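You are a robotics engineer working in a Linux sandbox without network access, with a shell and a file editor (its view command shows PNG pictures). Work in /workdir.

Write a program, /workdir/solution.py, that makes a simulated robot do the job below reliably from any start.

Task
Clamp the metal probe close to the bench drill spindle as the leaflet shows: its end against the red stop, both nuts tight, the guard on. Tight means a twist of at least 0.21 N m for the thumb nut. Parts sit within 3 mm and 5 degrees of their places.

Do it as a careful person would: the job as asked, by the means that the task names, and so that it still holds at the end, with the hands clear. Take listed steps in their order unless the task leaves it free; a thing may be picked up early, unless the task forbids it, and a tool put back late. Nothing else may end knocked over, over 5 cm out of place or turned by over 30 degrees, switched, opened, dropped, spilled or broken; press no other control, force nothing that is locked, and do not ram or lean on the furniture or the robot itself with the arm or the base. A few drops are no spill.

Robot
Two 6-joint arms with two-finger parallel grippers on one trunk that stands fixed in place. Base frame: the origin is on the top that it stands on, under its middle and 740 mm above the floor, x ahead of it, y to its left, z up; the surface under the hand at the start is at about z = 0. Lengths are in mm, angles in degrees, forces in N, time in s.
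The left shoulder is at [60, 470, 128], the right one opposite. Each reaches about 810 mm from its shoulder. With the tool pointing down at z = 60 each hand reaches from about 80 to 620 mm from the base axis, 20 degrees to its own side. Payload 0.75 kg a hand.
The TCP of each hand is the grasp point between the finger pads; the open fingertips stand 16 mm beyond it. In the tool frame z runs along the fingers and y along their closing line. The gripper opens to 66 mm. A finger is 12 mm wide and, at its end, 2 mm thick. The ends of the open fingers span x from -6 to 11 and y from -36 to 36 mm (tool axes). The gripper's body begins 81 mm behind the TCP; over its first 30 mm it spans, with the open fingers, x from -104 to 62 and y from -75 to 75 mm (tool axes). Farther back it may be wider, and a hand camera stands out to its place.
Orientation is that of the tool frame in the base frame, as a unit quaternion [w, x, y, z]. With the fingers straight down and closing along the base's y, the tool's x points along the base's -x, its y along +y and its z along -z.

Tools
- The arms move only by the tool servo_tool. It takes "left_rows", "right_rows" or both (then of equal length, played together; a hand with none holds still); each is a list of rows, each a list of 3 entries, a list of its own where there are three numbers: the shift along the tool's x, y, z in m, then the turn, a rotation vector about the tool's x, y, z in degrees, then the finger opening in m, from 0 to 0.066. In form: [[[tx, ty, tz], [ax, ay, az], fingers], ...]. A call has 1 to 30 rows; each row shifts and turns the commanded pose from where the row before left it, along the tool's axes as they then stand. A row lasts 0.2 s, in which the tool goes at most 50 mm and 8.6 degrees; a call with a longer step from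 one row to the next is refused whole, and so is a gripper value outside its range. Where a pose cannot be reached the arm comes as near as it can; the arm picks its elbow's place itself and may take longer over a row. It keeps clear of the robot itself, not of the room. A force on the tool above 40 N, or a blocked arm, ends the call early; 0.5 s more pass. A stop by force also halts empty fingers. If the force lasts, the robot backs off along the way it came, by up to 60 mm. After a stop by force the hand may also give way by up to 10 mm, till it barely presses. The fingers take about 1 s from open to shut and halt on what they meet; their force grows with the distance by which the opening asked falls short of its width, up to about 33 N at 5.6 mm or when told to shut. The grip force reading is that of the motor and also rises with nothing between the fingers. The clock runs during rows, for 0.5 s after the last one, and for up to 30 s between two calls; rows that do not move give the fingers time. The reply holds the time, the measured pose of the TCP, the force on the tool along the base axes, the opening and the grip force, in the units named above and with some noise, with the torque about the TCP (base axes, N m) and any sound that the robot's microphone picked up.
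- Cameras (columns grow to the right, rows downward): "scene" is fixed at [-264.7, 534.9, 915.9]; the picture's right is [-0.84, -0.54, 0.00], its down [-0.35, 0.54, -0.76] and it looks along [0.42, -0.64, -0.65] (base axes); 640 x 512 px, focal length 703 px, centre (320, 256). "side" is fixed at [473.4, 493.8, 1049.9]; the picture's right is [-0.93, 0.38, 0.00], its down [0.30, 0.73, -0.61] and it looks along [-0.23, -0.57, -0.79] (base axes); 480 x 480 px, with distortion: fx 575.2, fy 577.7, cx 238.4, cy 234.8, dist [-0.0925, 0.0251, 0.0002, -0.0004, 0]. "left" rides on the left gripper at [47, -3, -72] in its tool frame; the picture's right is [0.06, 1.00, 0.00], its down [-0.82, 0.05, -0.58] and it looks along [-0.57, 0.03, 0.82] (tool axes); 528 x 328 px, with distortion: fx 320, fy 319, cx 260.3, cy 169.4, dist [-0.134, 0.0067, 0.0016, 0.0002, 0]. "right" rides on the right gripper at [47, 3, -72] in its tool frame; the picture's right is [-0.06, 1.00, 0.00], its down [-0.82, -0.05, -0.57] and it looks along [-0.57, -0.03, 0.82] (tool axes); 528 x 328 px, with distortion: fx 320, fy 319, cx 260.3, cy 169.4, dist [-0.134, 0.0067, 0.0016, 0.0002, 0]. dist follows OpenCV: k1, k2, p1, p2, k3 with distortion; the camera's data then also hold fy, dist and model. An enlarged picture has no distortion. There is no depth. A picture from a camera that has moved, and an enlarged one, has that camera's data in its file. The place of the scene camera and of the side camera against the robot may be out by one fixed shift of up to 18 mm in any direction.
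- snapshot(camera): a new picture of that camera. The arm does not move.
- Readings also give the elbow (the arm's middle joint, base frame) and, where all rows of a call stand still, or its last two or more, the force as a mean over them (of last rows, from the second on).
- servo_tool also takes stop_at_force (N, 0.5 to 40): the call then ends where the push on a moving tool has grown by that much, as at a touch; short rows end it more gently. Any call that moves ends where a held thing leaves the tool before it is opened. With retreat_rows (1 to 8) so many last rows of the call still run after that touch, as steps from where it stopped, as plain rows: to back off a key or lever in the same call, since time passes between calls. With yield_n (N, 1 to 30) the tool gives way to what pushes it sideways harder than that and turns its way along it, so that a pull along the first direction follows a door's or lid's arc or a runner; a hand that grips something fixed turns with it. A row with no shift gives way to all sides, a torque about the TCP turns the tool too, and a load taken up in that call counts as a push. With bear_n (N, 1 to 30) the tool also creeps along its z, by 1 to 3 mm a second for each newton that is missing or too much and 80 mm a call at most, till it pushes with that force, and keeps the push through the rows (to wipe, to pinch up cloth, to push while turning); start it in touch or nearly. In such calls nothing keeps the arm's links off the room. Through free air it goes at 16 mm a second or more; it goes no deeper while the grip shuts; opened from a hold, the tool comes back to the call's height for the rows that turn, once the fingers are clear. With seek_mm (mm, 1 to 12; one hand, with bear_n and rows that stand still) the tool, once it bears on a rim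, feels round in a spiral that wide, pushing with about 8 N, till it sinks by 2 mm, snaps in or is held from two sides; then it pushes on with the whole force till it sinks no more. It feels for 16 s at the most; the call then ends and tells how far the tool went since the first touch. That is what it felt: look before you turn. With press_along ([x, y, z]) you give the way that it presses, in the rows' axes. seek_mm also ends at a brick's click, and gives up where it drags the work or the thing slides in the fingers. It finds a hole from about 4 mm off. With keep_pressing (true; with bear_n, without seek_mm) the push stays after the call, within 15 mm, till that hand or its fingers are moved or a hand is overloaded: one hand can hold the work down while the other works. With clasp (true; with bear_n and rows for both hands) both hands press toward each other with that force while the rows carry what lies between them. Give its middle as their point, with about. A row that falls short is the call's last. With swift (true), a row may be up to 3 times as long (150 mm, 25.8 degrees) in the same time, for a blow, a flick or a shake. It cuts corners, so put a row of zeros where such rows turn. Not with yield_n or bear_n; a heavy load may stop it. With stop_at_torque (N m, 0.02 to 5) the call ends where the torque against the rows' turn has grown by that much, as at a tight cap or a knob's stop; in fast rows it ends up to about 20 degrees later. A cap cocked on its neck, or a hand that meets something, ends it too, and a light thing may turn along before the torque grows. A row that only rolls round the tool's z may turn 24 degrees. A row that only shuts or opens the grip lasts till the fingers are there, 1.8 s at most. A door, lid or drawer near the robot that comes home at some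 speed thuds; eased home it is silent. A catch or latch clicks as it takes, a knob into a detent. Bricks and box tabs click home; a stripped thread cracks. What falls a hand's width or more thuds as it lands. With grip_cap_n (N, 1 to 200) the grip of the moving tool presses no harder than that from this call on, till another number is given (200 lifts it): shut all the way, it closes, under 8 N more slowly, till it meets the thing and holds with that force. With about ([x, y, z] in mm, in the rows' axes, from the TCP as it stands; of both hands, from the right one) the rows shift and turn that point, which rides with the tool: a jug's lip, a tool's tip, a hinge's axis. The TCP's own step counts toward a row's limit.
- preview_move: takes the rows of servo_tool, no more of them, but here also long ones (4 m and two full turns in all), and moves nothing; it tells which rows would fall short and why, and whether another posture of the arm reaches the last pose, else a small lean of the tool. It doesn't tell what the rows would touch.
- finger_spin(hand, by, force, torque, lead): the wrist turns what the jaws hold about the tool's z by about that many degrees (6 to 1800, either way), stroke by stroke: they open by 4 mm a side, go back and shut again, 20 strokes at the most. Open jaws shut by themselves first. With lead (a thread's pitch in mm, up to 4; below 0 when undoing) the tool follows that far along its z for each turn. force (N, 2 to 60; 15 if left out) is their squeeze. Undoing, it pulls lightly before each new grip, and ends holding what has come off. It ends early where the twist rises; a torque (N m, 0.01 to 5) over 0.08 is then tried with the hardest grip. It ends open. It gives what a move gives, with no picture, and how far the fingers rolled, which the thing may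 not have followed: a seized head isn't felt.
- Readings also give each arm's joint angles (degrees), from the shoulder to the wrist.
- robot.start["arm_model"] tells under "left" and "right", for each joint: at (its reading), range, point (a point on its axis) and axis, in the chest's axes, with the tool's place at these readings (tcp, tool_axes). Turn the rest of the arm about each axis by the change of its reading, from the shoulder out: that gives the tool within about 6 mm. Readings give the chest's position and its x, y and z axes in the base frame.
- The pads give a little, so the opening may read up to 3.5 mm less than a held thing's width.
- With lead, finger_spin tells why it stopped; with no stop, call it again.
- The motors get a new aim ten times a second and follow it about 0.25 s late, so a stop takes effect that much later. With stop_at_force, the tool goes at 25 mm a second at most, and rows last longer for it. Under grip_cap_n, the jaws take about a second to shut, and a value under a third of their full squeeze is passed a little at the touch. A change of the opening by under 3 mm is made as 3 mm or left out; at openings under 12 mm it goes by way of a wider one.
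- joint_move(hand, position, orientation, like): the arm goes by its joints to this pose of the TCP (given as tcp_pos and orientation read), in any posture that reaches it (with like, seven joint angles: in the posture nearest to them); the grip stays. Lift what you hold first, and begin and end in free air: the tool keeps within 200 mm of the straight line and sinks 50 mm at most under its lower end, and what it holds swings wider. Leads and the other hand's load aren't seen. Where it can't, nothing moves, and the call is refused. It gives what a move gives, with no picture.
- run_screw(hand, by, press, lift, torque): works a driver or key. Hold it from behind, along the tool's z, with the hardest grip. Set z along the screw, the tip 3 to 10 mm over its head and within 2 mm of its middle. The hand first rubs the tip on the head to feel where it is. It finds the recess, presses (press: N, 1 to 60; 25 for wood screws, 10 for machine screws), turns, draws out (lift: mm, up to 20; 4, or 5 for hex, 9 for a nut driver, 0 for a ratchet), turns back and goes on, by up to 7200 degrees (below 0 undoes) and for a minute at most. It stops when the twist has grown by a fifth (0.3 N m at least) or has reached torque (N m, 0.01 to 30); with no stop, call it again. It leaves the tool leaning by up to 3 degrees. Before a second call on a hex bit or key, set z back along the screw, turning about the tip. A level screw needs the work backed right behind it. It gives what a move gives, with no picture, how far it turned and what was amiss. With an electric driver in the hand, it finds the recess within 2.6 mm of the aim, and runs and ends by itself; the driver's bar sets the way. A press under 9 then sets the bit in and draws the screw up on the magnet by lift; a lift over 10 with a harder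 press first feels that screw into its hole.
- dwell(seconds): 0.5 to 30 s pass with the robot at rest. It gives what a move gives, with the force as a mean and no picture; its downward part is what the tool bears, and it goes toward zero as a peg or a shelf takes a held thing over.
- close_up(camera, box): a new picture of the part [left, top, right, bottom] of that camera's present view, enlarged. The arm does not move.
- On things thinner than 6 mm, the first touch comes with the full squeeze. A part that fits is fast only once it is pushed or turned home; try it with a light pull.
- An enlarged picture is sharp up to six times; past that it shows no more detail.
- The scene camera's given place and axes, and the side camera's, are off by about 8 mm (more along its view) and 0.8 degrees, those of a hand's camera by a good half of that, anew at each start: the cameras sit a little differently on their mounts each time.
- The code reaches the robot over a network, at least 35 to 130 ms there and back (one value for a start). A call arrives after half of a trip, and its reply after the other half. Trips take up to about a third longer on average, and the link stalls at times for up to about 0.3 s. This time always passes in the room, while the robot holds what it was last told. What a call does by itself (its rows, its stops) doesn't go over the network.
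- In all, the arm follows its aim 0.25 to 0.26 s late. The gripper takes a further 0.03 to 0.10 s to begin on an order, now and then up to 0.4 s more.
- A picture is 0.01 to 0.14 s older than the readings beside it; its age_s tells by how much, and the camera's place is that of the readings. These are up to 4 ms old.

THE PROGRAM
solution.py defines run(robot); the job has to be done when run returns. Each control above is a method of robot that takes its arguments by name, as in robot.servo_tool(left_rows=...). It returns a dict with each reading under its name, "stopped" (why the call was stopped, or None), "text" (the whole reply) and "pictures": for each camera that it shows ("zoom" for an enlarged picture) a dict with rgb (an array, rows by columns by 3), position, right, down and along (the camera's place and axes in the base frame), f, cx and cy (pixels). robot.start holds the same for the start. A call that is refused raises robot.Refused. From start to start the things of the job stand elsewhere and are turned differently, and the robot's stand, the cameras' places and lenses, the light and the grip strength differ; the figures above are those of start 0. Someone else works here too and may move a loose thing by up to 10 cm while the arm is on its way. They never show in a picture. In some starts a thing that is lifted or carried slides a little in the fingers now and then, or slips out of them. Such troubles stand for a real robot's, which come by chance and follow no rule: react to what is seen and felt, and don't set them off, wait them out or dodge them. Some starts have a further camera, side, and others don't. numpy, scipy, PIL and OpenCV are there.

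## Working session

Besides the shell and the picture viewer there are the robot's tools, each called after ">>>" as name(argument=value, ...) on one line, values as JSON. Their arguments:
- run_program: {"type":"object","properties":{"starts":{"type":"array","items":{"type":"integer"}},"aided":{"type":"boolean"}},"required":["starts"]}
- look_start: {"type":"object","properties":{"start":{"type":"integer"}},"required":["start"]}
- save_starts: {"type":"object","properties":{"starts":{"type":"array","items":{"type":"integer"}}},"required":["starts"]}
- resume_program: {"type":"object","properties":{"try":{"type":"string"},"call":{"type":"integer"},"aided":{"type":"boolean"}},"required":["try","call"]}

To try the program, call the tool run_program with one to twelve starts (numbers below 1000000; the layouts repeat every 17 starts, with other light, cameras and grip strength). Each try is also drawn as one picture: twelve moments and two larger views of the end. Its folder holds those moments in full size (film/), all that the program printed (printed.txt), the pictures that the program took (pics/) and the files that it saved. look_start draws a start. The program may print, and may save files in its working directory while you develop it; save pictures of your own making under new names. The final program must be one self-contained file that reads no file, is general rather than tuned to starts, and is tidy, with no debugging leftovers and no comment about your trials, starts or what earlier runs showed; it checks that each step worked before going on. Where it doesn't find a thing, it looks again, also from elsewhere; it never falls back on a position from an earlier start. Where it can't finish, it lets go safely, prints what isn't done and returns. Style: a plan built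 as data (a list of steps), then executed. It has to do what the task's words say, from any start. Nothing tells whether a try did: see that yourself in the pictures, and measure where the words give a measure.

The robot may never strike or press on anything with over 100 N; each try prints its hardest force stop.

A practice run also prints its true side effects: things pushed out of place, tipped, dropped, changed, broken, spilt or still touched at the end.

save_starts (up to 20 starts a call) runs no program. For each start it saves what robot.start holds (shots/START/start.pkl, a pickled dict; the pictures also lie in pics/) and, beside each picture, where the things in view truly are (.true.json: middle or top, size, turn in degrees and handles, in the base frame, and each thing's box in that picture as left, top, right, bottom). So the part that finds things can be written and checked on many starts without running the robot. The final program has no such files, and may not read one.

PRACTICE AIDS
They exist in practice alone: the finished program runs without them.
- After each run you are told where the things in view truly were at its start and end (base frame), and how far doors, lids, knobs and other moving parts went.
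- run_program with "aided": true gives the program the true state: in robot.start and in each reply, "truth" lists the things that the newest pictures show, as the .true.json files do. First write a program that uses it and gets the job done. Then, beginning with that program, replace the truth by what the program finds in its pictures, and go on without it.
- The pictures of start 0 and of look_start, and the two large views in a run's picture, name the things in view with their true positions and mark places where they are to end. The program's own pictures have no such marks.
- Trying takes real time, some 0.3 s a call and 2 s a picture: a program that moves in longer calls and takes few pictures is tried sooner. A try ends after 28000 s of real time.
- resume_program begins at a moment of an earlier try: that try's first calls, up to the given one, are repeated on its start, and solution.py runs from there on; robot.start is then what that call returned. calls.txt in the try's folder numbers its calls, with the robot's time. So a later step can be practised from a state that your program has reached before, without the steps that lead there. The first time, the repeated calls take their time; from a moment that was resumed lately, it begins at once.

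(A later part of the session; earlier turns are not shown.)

```bash
cd /workdir; ls; wc -l src/*.py; ls dev; cat dev/mk.sh; cat dev/hooks.py
```

```text
__pycache__
dev
ov.py
pics
runs
shots
solution.py
src
start0
   111 src/10_geom.py
   142 src/20_shape.py
   124 src/30_models.py
    71 src/35_kinds.py
   165 src/40_view.py
   228 src/45_find.py
   131 src/50_kin.py
   150 src/60_room.py
   223 src/70_arm.py
   267 src/80_bench.py
   166 src/85_choose.py
   561 src/90_job.py
  2339 total
base.py
c1.py
c2.py
cal.py
cal_008_start1.pkl
cal_008_start2.pkl
cal_008_start3.pkl
cal_008_start4.pkl
d1.py
d2.py
dry.py
e1.py
e2.py
e3.py
e4.py
e5.py
ed.py
ev.sh
f1.py
g1.py
hooks.py
k1.py
k2.py
k3.py
k4.py
k_008_start1.pkl
k_008_start2.pkl
k_008_start3.pkl
k_008_start4.pkl
leaflets.json
lf.py
lib.py
m1.py
mk.sh
mock.py
mocks.sh
mont.py
mover.py
o1.py
p1.py
p2.py
p3.py
p4.py
pp.pkl
pp2.pkl
pp3.pkl
r1.py
r2.py
resume.py
sh.py
show.py
src_bak_014
strapstat.sh
t1.py
t2.py
t3.py
t4.py
t5.py
t6.py
t7.py
t8.py
t9.py
v1.py
v2.py
v3.py
v4.py
v5.py
v6.py
x13.py
x15.py
x16.py
#!/bin/bash
cd /workdir
if [ "$1" = final ]; then cat src/[0-9]*.py | grep -v '#dev$' > solution.py
elif [ -z "$1" ]; then cat src/[0-9]*.py dev/hooks.py > solution.py
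else cat src/[0-9]*.py dev/hooks.py "$@" > solution.py; fi
python3 -m py_compile solution.py && echo built $(wc -l < solution.py)
import pickle, time, copy
np.set_printoptions(precision=2, suppress=True, linewidth=220)
DEV = {'dumps': [], 'last': '', 'states': {}, 'calls': 0, 'state': None, 'until': 99, 't0': time.time()}
def log(*a):
    DEV['last'] = ' '.join(str(x) for x in a)[:60]
    print(*a)
class Counted:
    def __init__(self, robot):
        self._r = robot
        self.start = DEV['state']['start'] if DEV['state'] else robot.start
        self.Refused = robot.Refused
    def __getattr__(self, name):
        f = getattr(self._r, name)
        def g(*a, **k):
            DEV['calls'] += 1
            r = f(*a, **k)
            if isinstance(r, dict) and r.get('truth'): DEV['truth'] = r['truth']
            return r
        return g
def dump(view, tool, arm):
    room = arm.room
    pic = {k: v for k, v in view.picture.items()}
    pic['rgb'] = cv2.imencode('.jpg', np.asarray(pic['rgb'], np.uint8)[..., ::-1], [cv2.IMWRITE_JPEG_QUALITY, 97, cv2.IMWRITE_JPEG_SAMPLING_FACTOR, cv2.IMWRITE_JPEG_SAMPLING_FACTOR_444])[1]
    DEV['dumps'].append(dict(pic=pic, pose=view.pose, tool=tool, width=arm.width, tag=DEV['last'], clock=arm.reply['clock'],
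        plate=arm.calibration.plate, held=arm.held and arm.held.kind.name, in_hand=arm.in_hand, mount=arm.calibration.mount,
        fixed={k: v.pose for k, v in room.fixed.items()},
        parts=[(p.kind.name, p.pose, p.mounted, p is arm.held) for p in room.parts]))
    print('      #%d' % (len(DEV['dumps']) - 1), end=' ')
def truth(arm, name):
    t = DEV.get('truth') or []
    return [{k: v for k, v in x.items() if k not in ('name', 'size', 'box', 'foot_top_z')} for x in t if isinstance(x, dict) and x.get('name') == name and x['centre'][2] > 30] or str(t)[:300]
def wanted_steps(robot):
    return range(11)
def light(reply):
    out = {k: v for k, v in reply.items() if k != 'pictures'}
    out['pictures'] = {c: {k: v for k, v in p.items() if k != 'rgb'} for c, p in (reply.get('pictures') or {}).items()}
    return out
def save_state(bench, key):
    arm, room = bench.arm, bench.room
    DEV['states'][key] = copy.deepcopy(dict(calls=DEV['calls'], start=light(bench.arm.robot.start), key=key,
        arm={k: getattr(arm, k) for k in ('aim', 'opening', 'goal', 'sag', 'drag', 'in_hand', 'home')}, reply=light(arm.reply),
        values=arm.calibration.values, sights=arm.calibration.sights, floor=room.floor,
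        fixed={k: (v.points.astype(np.float32), v.bodies, v.pose) for k, v in room.fixed.items()},
        parts=[(KINDS.index(p.kind), p.pose, p.merit, p.mounted, p is arm.held) for p in room.parts]))
    print('\n===== state', key, 'call', DEV['calls'], 'clock', arm.reply['clock'], 'real', round(time.time() - DEV['t0']), 'cpu', round(time.process_time()))
def load_state(bench):
    s = DEV['state']
    if not s:
        return None
    arm, room = bench.arm, bench.room
    for k, v in s['arm'].items(): setattr(arm, k, v)
    arm.reply = s['reply']; DEV['calls'] = s['calls']
    arm.calibration.values, arm.calibration.sights, room.floor = s['values'], s['sights'], s['floor']
    room.fixed = {k: Solid(*v) for k, v in s['fixed'].items()}
    for k, pose, merit, mounted, held in s['parts']:
        p = Part(KINDS[k], pose, merit); p.mounted = mounted; room.parts.append(p)
        if held: arm.held = p
    return s['key']
def save_dumps():
    pickle.dump(DEV['dumps'], open('dumps.pkl', 'wb'))
    pickle.dump(DEV['states'], open('states.pkl', 'wb'))
    print('\n' + ' ' * 3000)
_run = run
def run(robot):
    try:
        _run(Counted(robot))
    except Exception:
        import traceback; print(traceback.format_exc())
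    finally:
        save_dumps()
```

```bash
cd /workdir; cat src/90_job.py
```

```text
# --------------------------------------------------------------------------- handling parts


class Fitter:
    """Takes parts up and puts them where they belong."""

    TRIES = 10
    TIGHT = 0.28  # N m beyond what the arm reads while a nut runs free

    def __init__(self, bench):
        self.bench, self.arm, self.room = bench, bench.arm, bench.room
        self.chooser = Chooser(bench)
        self.grasp, self.origin = None, None
        self.doubts = []

    @property
    def hold(self):
        """The grasp as it has turned out."""
        return self.grasp._replace(tool=inv(self.arm.in_hand))

    # ----- measuring

    def views_of(self, part):
        view = self.arm.look()
        return [view, self.arm.zoom(view, carry(part.pose, part.kind.shape.points))]

    def measure(self, part):
        """Fit a part that lies loose; tell how far it is from where it was thought to be."""
        views, blockers = self.views_of(part), self.room.bodies(part, self.room.fixed.get('rest'))
        if part.kind is PROBE:
            fit, flipped = fit_probe(views, [part.pose], [4, 4, 0.1, 0.1, 0.1, 4], blockers), False
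        else:
            others = [shift(*5 * way) @ part.pose for way in ring(6)]
            others += [spun(part.pose, part.kind.middle, angle) for angle in (-16, -8, 8, 16)]
            for guesses in ([part.pose], [part.pose, *others]):
                fit, flipped = fit_any_way_up(part.kind, views, guesses, [4, 4, 0.7, 1, 1, 8], blockers)
                if fit.score > (0.66 if part.kind is STRAP else 0.56) and not flipped:
                    break
        moved_by = np.linalg.norm(carry(fit.pose, part.kind.middle) - part.middle)
        log('  measure', untwist(fit.pose), round(fit.score, 2), round(moved_by, 1), 'FLIPPED' * flipped)  #dev
        if fit.score < 0.42:
            return np.inf
        part.pose, part.merit = fit.pose, Bench.SURE
        if flipped:
            part.pose = laid_flat(part.kind, fit.pose)
            raise Trouble(f'the {part.kind.name} lies the other way round')
        return moved_by

    def range_probe(self, probe):
        """One view does not tell how high a thin rod lies: take two, side by side."""
        arm, here, views = self.arm, self.arm.bound_for, []
        for side in (-1, 1):
            poses = [raised(here, 25) @ shift(y=aside * side) for aside in (30, 20, 10, 0)]
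            arm.travel(next((pose for pose in poses if arm.space().ease([pose]) > 0), here))
            views.append(arm.look())
        arm.travel(here)
        rays = carry(probe.pose, [-PROBE_HALF * EZ, PROBE_HALF * EZ]) - probe.seen_from
        blockers = self.room.bodies(probe, self.room.fixed.get('rest'))
        for levels in ([(z, z) for z in range(2, 52, 6)], itertools.permutations(range(2, 52, 8), 2)):
            ends = [probe.seen_from + rays * ((np.array(pair) - probe.seen_from[2]) / rays[:, 2])[:, None] for pair in levels]
            guesses = [probe.pose, *(probe_pose((a + b) / 2, b - a) for a, b in ends)]
            fit = fit_probe(views, guesses, [5, 5, 5, 4, 4, 4], blockers)
            log('  ranged', fit.pose[:3, 3], round(90 - tilt(fit.pose), 1), round(fit.score, 2))  #dev
            if fit.score > 0.45:
                break
        else:
            return np.inf
        level, along = fit.pose[2, 3], fit.pose[:3, 2]
        for usual in (PROBE_RADIUS, PROBE_RADIUS + PROBE.level, PLATE_HEIGHT + PROBE_HEIGHT):
            if abs(level - usual) < 3 and abs(along[2]) < 0.035:
                level, along = usual, along * [1, 1, 0]
        probe.pose = probe_pose((*fit.pose[:2, 3], level), along)
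        probe.pose = probe.pose @ shift(z=probe_slide(views, probe.pose) or 0.0)
        probe.seen_from = views[-1].eye
        if level == PROBE_RADIUS + PROBE.level:
            self.room.fixed['rest'] = Solid.of(PROBE_REST, probe.pose, 5)
        return 0.0

    def measure_held(self):
        """Fit the part in the fingers; tell how far it has slid."""
        arm, part = self.arm, self.arm.held
        part.pose = arm.pose @ arm.in_hand
        views = self.views_of(part)
        tool = views[0].pose @ inv(arm.calibration.mount)
        for view in views:
            view.blockers = moved(finger_planes(round(arm.width + 2)), tool)
            view.pose = views[0].pose
        guess = tool @ arm.in_hand
        fit = self.fit_held_probe(views, guess) if part.kind is PROBE else self.fit_held(views, guess, tool)
        change = untwist(inv(guess) @ fit.pose)
        log('  held', change, round(fit.score, 2), 'width', arm.width)  #dev
        self.bench.sight_plate(views[0])
        if fit.score < 0.3:
            return np.inf
        arm.in_hand, part.pose = inv(tool) @ fit.pose, fit.pose
        return np.linalg.norm(change[:3]) + 0.3 * np.linalg.norm(change[3:])

    def fit_held(self, views, guess, tool):
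        """Where a part does not show as it should, try it slid in the fingers, and then swung round in them."""
        shape, doubt = self.arm.held.kind.shape, in_axes([2, 1, 2, 1.5, 3, 1.5], self.arm.in_hand)
        pivot, best = carry(inv(guess) @ tool, TIP - 2 * EZ), Fit(guess)
        for slides in ([(0, 0, 0)], itertools.product((-4, 0, 4), (-3, 0, 4, 8), (-12, 0, 12)),
                       itertools.product((0,), (0, 4), [*range(-84, -20, 12), *range(24, 90, 12)])):
            poses = [shift(*aside * tool[:3, 0] - down * EZ) @ turned(guess, pivot, pitch * tool[:3, 1])
                     for aside, down, pitch in slides]
            best = max([best, *(fit_shape(shape, views, pose, doubt, 2.0) for pose in poses)],
                       key=lambda fit: fit.score * fit.support)
            if len(poses) > 1:
                best = fit_shape(shape, views, best.pose, doubt, 2.0)
            if best.score > 0.58:
                break
        return best

    def fit_held_probe(self, views, guess):
        """An end that shows much nearer than it should tells that the probe has sunk in the fingers."""
        fit = best_fit(PROBE.shape, views, [guess], [1, 0.05, 0.05, 0.05, 0.05, 1.5], 2.0)
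        slide = probe_slide(views, fit.pose) or 0.0
        log('  slide', round(slide, 1))  #dev
        ends = carry(fit.pose, [PROBE_HALF * EZ, -PROBE_HALF * EZ])
        sight = ends[np.argmax(ends @ views[0].pose[:3, 2])] - views[0].eye
        sunk = slide * (sight @ fit.pose[:3, 2]) * sight[2] / (sight[:2] @ sight[:2])
        fit.pose = fit.pose @ shift(z=slide) if abs(slide) < 2 else raised(fit.pose, -np.clip(sunk, 0, 10))
        return fit

    def sits(self, step, part):
        """Whether the camera shows a part in its place."""
        goal = nearest(part.kind.alike(self.bench.plate @ step.goal), part.pose)
        if part.kind is PROBE:
            return self.probe_sits(part, goal)
        views, blockers = self.views_of(part), self.room.bodies(part)
        fit, _ = fit_any_way_up(part.kind, views, [goal, part.pose], [2, 2, 2, 2, 2, 3], blockers)
        off = untwist(inv(goal) @ fit.pose)
        log('  result', off, round(fit.score, 2))  #dev
        if fit.score > 0.42:
            part.pose = fit.pose
        return fit.score > 0.42 and np.all(np.abs(off[:3]) < (3.4, 3.4, 2.8)) and np.abs(off[3:]).max() < 5

    def probe_sits(self, probe, goal):
        """Whether the probe lies along the grooves, with its end at the stop."""
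        stop = next(part for part in self.room.parts if part.kind is STOP and part.mounted)
        views, blockers = self.views_of(stop), self.room.bodies(probe, stop)
        at_stop = fit_shape(STOP.shape, views, stop.pose, [2, 2, 0.05, 0.05, 0.05, 0.05], 2.0,
                            blockers + moved(probe.bodies, goal))
        goal = shift(*(at_stop.pose - stop.pose)[:3, 3]) @ goal
        fit = best_fit(PROBE.shape, views[:1], [goal], [3, 0.05, 0.05, 0.05, 0.05, 2], 2.0, blockers)
        off, slide = untwist(inv(goal) @ fit.pose), probe_slide(views, fit.pose)
        log('  result', off, round(fit.score, 2), 'end', slide, 'stop', (at_stop.pose - stop.pose)[:3, 3], round(at_stop.score, 2))  #dev
        probe.seen_from = views[0].eye
        return (fit.score > 0.4 and abs(off[0]) < 2 and np.abs(off[3:]).max() < 1.5
                and slide is not None and abs(slide) < 1.8)

    # ----- taking up and putting down

    def pick(self, part, grasp, tool):
        """Look at a part from close by, take it, and lift it."""
        arm, name = self.arm, part.kind.name
        self.chooser.shunned.append(tool)
        arm.opening = FULL_OPENING
        arm.travel(back(tool, STANDOFF))
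        if (self.range_probe(part) if part.kind is PROBE else self.measure(part)) > 12:
            self.bench.find_again(part)
            raise Trouble(f'the {name} is not where it was')
        tool = nearest(grasp.sides(part.kind, part.pose) or [tool], tool)
        if self.chooser.space(grasp, part).ease([tool, back(tool, 20)]) < -4:
            raise Trouble(f'the {name} lies otherwise than it seemed to')
        try:
            tool = self.close_on(part, grasp, tool)
        except Trouble:
            arm.grip(grasp.opening)
            arm.glide(back(tool, STANDOFF))
            raise
        self.chooser.shunned.pop()
        arm.glide(raised(tool, self.bench.lift(part)), pace=6)
        if self.measure_held() == np.inf:
            self.put_back()
            raise Trouble(f'the {name} does not show in the fingers as it should')

    def close_on(self, part, grasp, tool):
        """Bring the fingers round a part and shut them; give the pose of the tool there."""
        arm, before = self.arm, part.pose
        arm.opening = grasp.opening
        arm.settle(back(tool, 22), tool[:3, 2], tolerance=min(1.5, (grasp.opening - grasp.pinch.width) / 6))
        if self.measure(part) > 3:
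            raise Trouble(f'the {part.kind.name} has moved')
        tool = part.pose @ inv(before) @ tool
        square = nearest(grasp.square.sides(part.kind, part.pose) or [tool], tool) if grasp.swivel or grasp.roll else tool
        arm.glide(tool, pace=4)
        above = carry(arm.pose, TIP)[2] - carry(tool, TIP)[2]
        if above > 0.6:
            arm.glide(raised(tool, -min(above, 2.0)))
        log('  at grasp', untwist(inv(tool) @ arm.pose), carry(arm.pose, TIP), round(above, 1))  #dev
        arm.grip(0)
        log('  gripped', arm.width, arm.reply['right_finger_force'], untwist(inv(tool) @ arm.pose))  #dev
        if not max(grasp.pinch.width - 3.5, 0.4) < arm.width < grasp.pinch.width + 1.5:
            raise Trouble(f'the fingers missed the {part.kind.name}')
        part.pose = nearest(part.kind.alike(part.pose), square @ inv(grasp.tool))
        self.grasp, self.origin = grasp.square, part.pose
        arm.held, arm.in_hand, arm.held_width = part, inv(arm.pose) @ tool @ inv(square) @ part.pose, arm.width
        return tool

    def release(self):
        """Let go, and draw the hand back."""
        arm = self.arm
        arm.held.pose, arm.held = arm.pose @ arm.in_hand, None
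        arm.grip(self.grasp.opening)
        arm.glide(back(arm.bound_for, STANDOFF), pace=10)

    def set_down(self, pose):
        """Put the held part on the bench at this pose; where it hangs askew, lower it till the bench bears it."""
        arm, part = self.arm, self.arm.held
        tool = self.chooser.best_side(part, pose, self.grasp)[1]
        if tool is None:
            raise Trouble(f'the {part.kind.name} cannot be put down there')
        pose, hanging = tool @ inv(self.grasp.tool), min(np.ptp(part.points, axis=0).max() / 2, 35)
        arm.travel(raised(tool, HOVER + hanging))
        shows = self.measure_held() < np.inf
        flat = pose @ inv(arm.in_hand)
        if shows and self.chooser.space(self.grasp).ease([raised(flat, 1.5), raised(flat, HOVER)]) > -2:
            arm.glide(raised(flat, HOVER + hanging / 2), raised(flat, 6))
            arm.glide(raised(flat, -1), pace=4)
        else:
            hanging = max(part.kind.lowest(pose) - part.kind.lowest(tool @ arm.in_hand), 0) if shows else hanging
            for rise in np.linspace(hanging + 3, -1, int(hanging / 3) + 2):
                arm.glide(raised(tool, rise), pace=5)
                log('  touch', round(rise, 1), round((arm.pose - tool)[2, 3] - rise, 1))  #dev
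                if (arm.pose - tool)[2, 3] - rise > 5:
                    break
        self.release()
        part.pose, part.seen_from = pose, carry(arm.pose, arm.calibration.mount[:3, 3])

    def put_back(self):
        """Put the held part where it lay, or else on some free spot."""
        part, chooser = self.arm.held, self.chooser
        spots = self.bench.spots(part)
        poses = itertools.chain([self.origin] * bool(part.kind is PROBE or part.kind.lowest(self.origin) < 2),
                                *(chooser.stations(part, part.kind.rests[number], spots) for number in tippings(part.kind)))
        self.set_down(next((pose for pose in poses if chooser.best_side(part, pose, self.grasp)[0] >= 0), self.origin))

    def fetch(self, step):
        """Take up a part for a step, in a grasp with which it can be put in its place."""
        bench, chooser = self.bench, self.chooser
        bench.search(bench.plate[:3, 3], lambda: [step.kind] * (not bench.loose(step.kind)))
        parts = [part for part in bench.loose(step.kind) if bench.on_plate(part.middle)] or bench.loose(step.kind)
        if not parts:
            raise Trouble(f'no {step.kind.name} is to be seen')
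        endings = chooser.endings(step, parts[0])
        for _ in range(5):
            (_, grasp, tool), part = max(((chooser.direct(endings, part, part.pose), part) for part in parts),
                                         key=lambda option: option[0][0])
            if grasp is not None:
                log('direct', part.middle, grasp.lean, grasp.cost)  #dev
                return self.pick(part, grasp, tool)
            detour = chooser.detour(endings, parts)
            if detour is None:
                break
            part, grasp, tool, put, pose = detour
            log('detour', part.middle, grasp[2:], put.lean, untwist(pose))  #dev
            self.pick(part, grasp, tool)
            self.grasp, parts = put, [part]
            self.set_down(pose)
        for part in parts:
            bench.find_again(part)
        raise Trouble(f'there is no way to hold the {step.kind.name}')

    # ----- fitting

    def height(self, step):
        """How far the held part stands above its place."""
        return (self.arm.pose @ self.arm.in_hand)[2, 3] - (self.bench.plate @ step.goal)[2, 3]

    def line_up(self, step):
        """Bring a part to rest just over its pin; give the tool's pose with the part in its place."""
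        arm, bench, loosely = self.arm, self.bench, step._replace(goal=raised(step.goal, 1.5))
        if arm.held is None:
            self.fetch(step)
        ease, tool = self.chooser.place_side(loosely, arm.held, self.hold)
        if ease > -4:
            place = raised(inv(bench.plate) @ tool @ arm.in_hand, -1.5)
            arm.travel(raised(tool, step.rise + HOVER))
            for attempt in range(5):
                slid = self.measure_held()
                tool = bench.plate @ place @ inv(arm.in_hand)
                if slid == np.inf or self.chooser.space(self.grasp).ease([raised(tool, 1.5)]) < -4:
                    break
                if attempt == 4 or attempt and slid < 0.9:
                    return tool
                if slid > 3:
                    arm.glide(raised(tool, step.rise + 14))
                arm.settle(raised(tool, step.rise + 4), -EZ, arm.in_hand[:3, 3])
        self.put_back()
        raise Trouble(f'the {step.kind.name} has slid too far in the fingers')

    def lower(self, step, tool, height, past):
        """Push the part down to a height, feeling round for the hole if it halts above; tell if it got past."""
        arm = self.arm
        arm.glide(raised(tool, height), pace=4)
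        log('  down', height, round(self.height(step), 1), untwist(inv(tool) @ arm.pose), arm.reply['right_ft_force'])  #dev
        for radius in (1.2, 2.2, 3.2):
            if self.height(step) < past:
                return True
            arm.follow([shift(*radius * way) @ raised(tool, height) for way in [*ring(10), 0 * EX]])
            log('  wiggled', radius, round(self.height(step), 1), untwist(inv(tool) @ arm.pose), arm.reply['right_ft_force'])  #dev
        return self.height(step) < past

    def slide_on(self, step):
        """Put a part on its pins."""
        arm = self.arm
        tool = self.line_up(step)
        for height, past in [*((entry - 11, entry - 5.5) for entry in step.entries if entry > 11), (-4, 2.5)]:
            if not self.lower(step, tool, height, past):
                arm.glide(raised(tool, step.rise + HOVER))
                raise Trouble(f'the {step.kind.name} does not go onto its pin')
        arm.glide(tool)
        self.leave(step)

    def lay_in(self, step):
        """Lower the probe into the grooves, between the stop and the spindle, and push it to the stop."""
        arm, along = self.arm, self.bench.plate[:3, 1]
        tool = self.line_up(step._replace(goal=shift(y=2.0) @ step.goal))
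        arm.glide(raised(tool, -2), pace=3)
        log('  down', untwist(inv(tool) @ arm.pose), arm.reply['right_ft_force'])  #dev
        if self.height(step) > 4:
            arm.glide(raised(tool, step.rise + HOVER))
            self.put_back()
            raise Trouble('the probe does not go down into the grooves')
        arm.glide(shift(*-7 * along) @ raised(tool, -1), pace=1.5)
        log('  slid', untwist(inv(tool) @ arm.pose), arm.reply['right_ft_force'])  #dev
        self.leave(step)

    def push_home(self, step):
        """Before the probe is clamped, see that it still touches the stop; slide it there if it does not."""
        arm, probe = self.arm, next(part for part in self.room.parts if part.kind is PROBE and part.mounted)
        endings = self.chooser.endings(step, probe)
        for _ in range(4 if endings else 0):
            grasp = endings[0][2]
            tool = self.chooser.place_side(step, probe, grasp)[1]
            arm.opening = FULL_OPENING
            arm.travel(back(tool, STANDOFF))
            if self.confirm(step, probe):
                return
            arm.travel(back(tool, STANDOFF))
            arm.opening = grasp.opening
            arm.settle(back(tool, 22), tool[:3, 2])
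            arm.glide(tool, pace=4)
            arm.grip(0)
            arm.glide(shift(*-6 * self.bench.plate[:3, 1]) @ tool, pace=1.5)
            arm.grip(grasp.opening)
            arm.glide(back(arm.bound_for, STANDOFF), pace=10)
        self.doubts.append('the pictures do not show that the probe touches the stop')

    def leave(self, step):
        """Let the part go and see that it is in its place."""
        part = self.arm.held
        self.release()
        if not self.confirm(step, part):
            raise Trouble(f'the {part.kind.name} does not sit in its place')

    def confirm(self, step, part):
        """Look, if need be from elsewhere, whether a part is in its place."""
        self.arm.grip(FULL_OPENING)
        bearing, goal = heading(self.arm.pose @ inv(DOWN)), self.bench.plate @ step.goal
        for aside in (0, 30, -30):
            if aside:
                self.bench.look_at(carry(goal, part.kind.middle), 170, bearing + aside, (15, 30, 0))
            if self.sits(step, part):
                part.pose, part.mounted = goal, True
                return True
        return False

    # ----- screwing

    def longest_stroke(self, step, nut):
        """The longest free clockwise stroke round a nut: its angle, the grasp, and the tool's pose at its start."""
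        goal, options = self.bench.plate @ step.goal, []
        for grasp in grasps(NUT):
            if grasp.pinch is NUT.pinches[0] and abs(grasp.lean - step.lean) <= 10:
                space = self.chooser.space(grasp, nut)
                tools = [goal @ turn(z=-angle) @ grasp.tool for angle in range(0, 360, 5)]
                free = [space.ease([tool, raised(tool, step.rise + 4)]) > 3 for tool in tools]
                for first, tool in enumerate(tools):
                    count = [*np.roll(free, -first)[:34], False].index(False) - 1
                    if count > 0 and space.ease([back(tool, STANDOFF)]) > 0:
                        options.append((5 * count, grasp, tool))
        if not options:
            raise Trouble('there is no room to turn the thumb nut')
        return max(options, key=lambda option: option[0] - abs(option[1].lean - step.lean))

    def nut_height(self, step, nut):
        """Look how high a nut stands over its seat; None where it does not show."""
        goal = self.bench.plate @ step.goal
        fit = fit_shape(NUT.shape, self.views_of(nut), nut.pose, [1, 1, 3, 2, 2, 1], 2.0, self.room.bodies(nut))
        log('  nut', untwist(inv(goal) @ fit.pose), round(fit.score, 2), truth(self.arm, 'thumb nut'))  #dev
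        return (inv(goal) @ fit.pose)[2, 3] if fit.score > 0.45 else None

    def twist_on(self, nut):
        """The torque with which a nut resists being turned clockwise."""
        reply, side = self.arm.reply, self.arm.side
        lever = (self.arm.pose - nut.pose)[:3, 3] / 1000
        return reply[f'{side}_wrist_torque'][2] + np.cross(lever, reply[f'{side}_ft_force'])[2]

    def tighten(self, step):
        """Run a nut down stroke by stroke, and once it is on its seat turn it on till it is tight."""
        arm, goal = self.arm, self.bench.plate @ step.goal
        nut = min((part for part in self.room.parts if part.kind is NUT),
                  key=lambda part: np.linalg.norm((part.pose - goal)[:2, 3]))
        angle, grasp, start = self.longest_stroke(step, nut)
        axis, height = inv(grasp.tool)[:3, 3], (inv(goal) @ nut.pose)[2, 3]
        log('  stroke', angle, grasp.lean, arm.chain.joints(start))  #dev

        def at(turned_by, rise):
            return raised(spun(start, axis, -turned_by), rise)

        arm.opening = grasp.opening
        arm.travel(back(at(0, height), STANDOFF))
        self.bench.sight_plate(arm.look())
        start = self.bench.plate @ inv(goal @ inv(step.goal)) @ start
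        arm.settle(back(at(0, height), 15), start[:3, 2], axis)
        arm.glide(at(0, height), pace=4)
        idle, seated, tight = [], False, False
        for count in range(int(14 * 360 / angle)):
            if seated or count % 4 == 0:
                seen = self.nut_height(step, nut)
                height = max(height if seen is None else seen, -0.5)
                seated = height < (2.0 if seated else 0.3)  # the jaws may slip over the nut's corners with no stop
            arm.opening = 0.0
            if seated:
                poses = [at(a, height) for a in np.arange(0, min(angle, 44), 2.0)]
                tight, seated = self.draw_tight(nut, poses, np.median(idle or [0.1])), False
            else:
                press, stroke = 3 if height > step.rise - 1.5 else 1, angle if height > 1.2 else min(angle, 90)
                poses = [at(a, height - press) for a in np.linspace(0, stroke, int(stroke / 8) + 2)[1:]]
                seated = bool(arm.follow([arm.bound_for, *poses], stop_at_torque=0.3 if height > 1.2 else 0.22))
                idle += [] if seated else [self.twist_on(nut)]
                log('  turned', count, arm.reply['clock'], round(height, 1), arm.width, round(self.twist_on(nut), 2), arm.reply['right_wrist_torque'], arm.reply['right_ft_force'])  #dev
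            if abs(arm.width - grasp.pinch.width) > 4:
                tight = None
            reached = np.clip(angle / 2 + wrap(heading(start @ inv(arm.pose)) - angle / 2), 0, angle)
            height -= PITCH * reached / 360
            nut.pose = raised(self.bench.plate @ step.goal, height)
            arm.grip(grasp.opening)
            arm.follow([at(a, height) for a in [*np.linspace(reached, 0, int(reached / 20) + 2)[1:], 0]], swift=True)
            arm.learn_sag(0.3)
            if tight is not False:
                break
        self.nut_height(step, nut)  #dev
        arm.glide(back(arm.bound_for, STANDOFF), pace=10)
        if not tight:
            raise Trouble('the thumb nut does not come tight')

    def draw_tight(self, nut, poses, idle):
        """Turn a nut through these poses, one by one, till it resists amply; tell if it has resisted enough."""
        most = 0.0
        for pose in poses:
            self.arm.follow([pose] * 3)
            log('  tighter', round(heading(poses[0] @ inv(pose))), round(heading(poses[0] @ inv(self.arm.pose)), 1), round(self.twist_on(nut), 2), round(idle, 2), self.arm.reply['right_wrist_torque'], self.arm.reply['right_ft_force'], self.arm.width)  #dev
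            most = max(most, self.twist_on(nut) - max(idle, 0))
            if most > 1.4 * self.TIGHT:
                break
        return bool(most > self.TIGHT)

    # ----- going on after trouble

    def recover(self, step):
        """Look for a part that has left the fingers; tell if it has fallen into its place."""
        arm, part = self.arm, self.arm.held
        if not arm.slipped:
            return False
        part.pose, arm.held = arm.pose @ arm.in_hand, None
        goal = self.bench.plate @ step.goal
        if np.linalg.norm((part.pose - goal)[:2, 3]) < 8:
            arm.grip(self.grasp.opening)
            arm.glide(back(arm.bound_for, STANDOFF), pace=10)
            if self.confirm(step, part):
                return True
        arm.grip(FULL_OPENING)
        self.bench.find_again(part)
        return False

    def do(self, step):
        """Carry a step out, and try again where it goes wrong."""
        for tries_left in reversed(range(self.TRIES)):
            try:
                return self.recover(step) or step.action(self, step)
            except Trouble as trouble:
                print(f'{step.title}: {trouble}')
                if not tries_left:
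                    raise

    def stand_back(self):
        """Put down what the hand holds, and take it clear of the work."""
        arm = self.arm
        try:
            if arm.held is not None and not arm.slipped:
                self.put_back()
        finally:
            arm.held = None
            arm.grip(FULL_OPENING)
            arm.travel(arm.home)


# --------------------------------------------------------------------------- the job


class Step(NamedTuple):
    title: str
    action: Callable
    kind: Kind
    goal: np.ndarray  # the part's pose on the plate
    entries: tuple  # the heights over its place at which the part meets its pins
    lean: float = 35.0  # the lean of the hand that shows the part best

    @property
    def rise(self):
        return self.entries[0]


def on_studs(title, action, kind, level, pins, lean=35.0):
    return [Step(f'{title} {which}', action, kind, shift(STUD_X, y, level), tuple(top - level for top in pins), lean)
            for which, y in zip(('by the drill', 'by the end stop'), STUD_YS)]


PROBE_PLACE = shift(PROBE_X, STOP_Y + STOP_RADIUS + PROBE_HALF, PROBE_HEIGHT) @ ON_SIDE

PLAN = [
    *on_studs('Fit the cradle', Fitter.slide_on, CRADLE, 0.0, (STUD_HEIGHT, GUIDE_HEIGHT)),
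    Step('Fit the end stop', Fitter.slide_on, STOP, shift(PROBE_X, STOP_Y), (STOP_PIN_HEIGHT,), lean=0.0),
    Step('Lay the probe in', Fitter.lay_in, PROBE, PROBE_PLACE, (16,), lean=10.0),
    *on_studs('Fit the strap', Fitter.slide_on, STRAP, 25.5, (STUD_HEIGHT, GUIDE_HEIGHT), lean=20.0),
    *on_studs('Fit the collar', Fitter.slide_on, COLLAR, 35.5, (STUD_HEIGHT,), lean=15.0),
    *on_studs('Put on the thumb nut', Fitter.slide_on, NUT, THREAD_HEIGHT, (STUD_HEIGHT,)),
    Step('See that the probe is at the stop', Fitter.push_home, PROBE, PROBE_PLACE, (16,), lean=10.0),
    *on_studs('Tighten the thumb nut', Fitter.tighten, NUT, 44.5, (THREAD_HEIGHT,)),
    Step('Fit the guard', Fitter.slide_on, GUARD, shift(GUARD_X, GUARD_Y), (GUARD_PIN_HEIGHT,), lean=45.0),
]


def run(robot):
    bench = Bench(robot)
    fitter = Fitter(bench)
    left = list(PLAN)
    first = load_state(bench)  #dev
    left = left[first or 0:]  #dev
    if first is not None: bench.survey = lambda: None  #dev
    try:
        bench.survey()
        while left:
            save_state(bench, len(PLAN) - len(left))  #dev
            if len(PLAN) - len(left) >= DEV['until']: return  #dev
            log('=====', left[0].title)  #dev
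            fitter.do(left[0])
            left.pop(0)
    except (Trouble, robot.Refused) as trouble:
        print(f'Giving up: {trouble}')
    save_state(bench, 99)  #dev
    try:
        fitter.stand_back()
    except (Trouble, robot.Refused) as trouble:
        print(f'The hand cannot stand back: {trouble}')
    undone = [*fitter.doubts, *(step.title for step in left)]
    print('Not done: ' + '; '.join(undone) if undone else 'The probe is clamped and the guard is on.')
```

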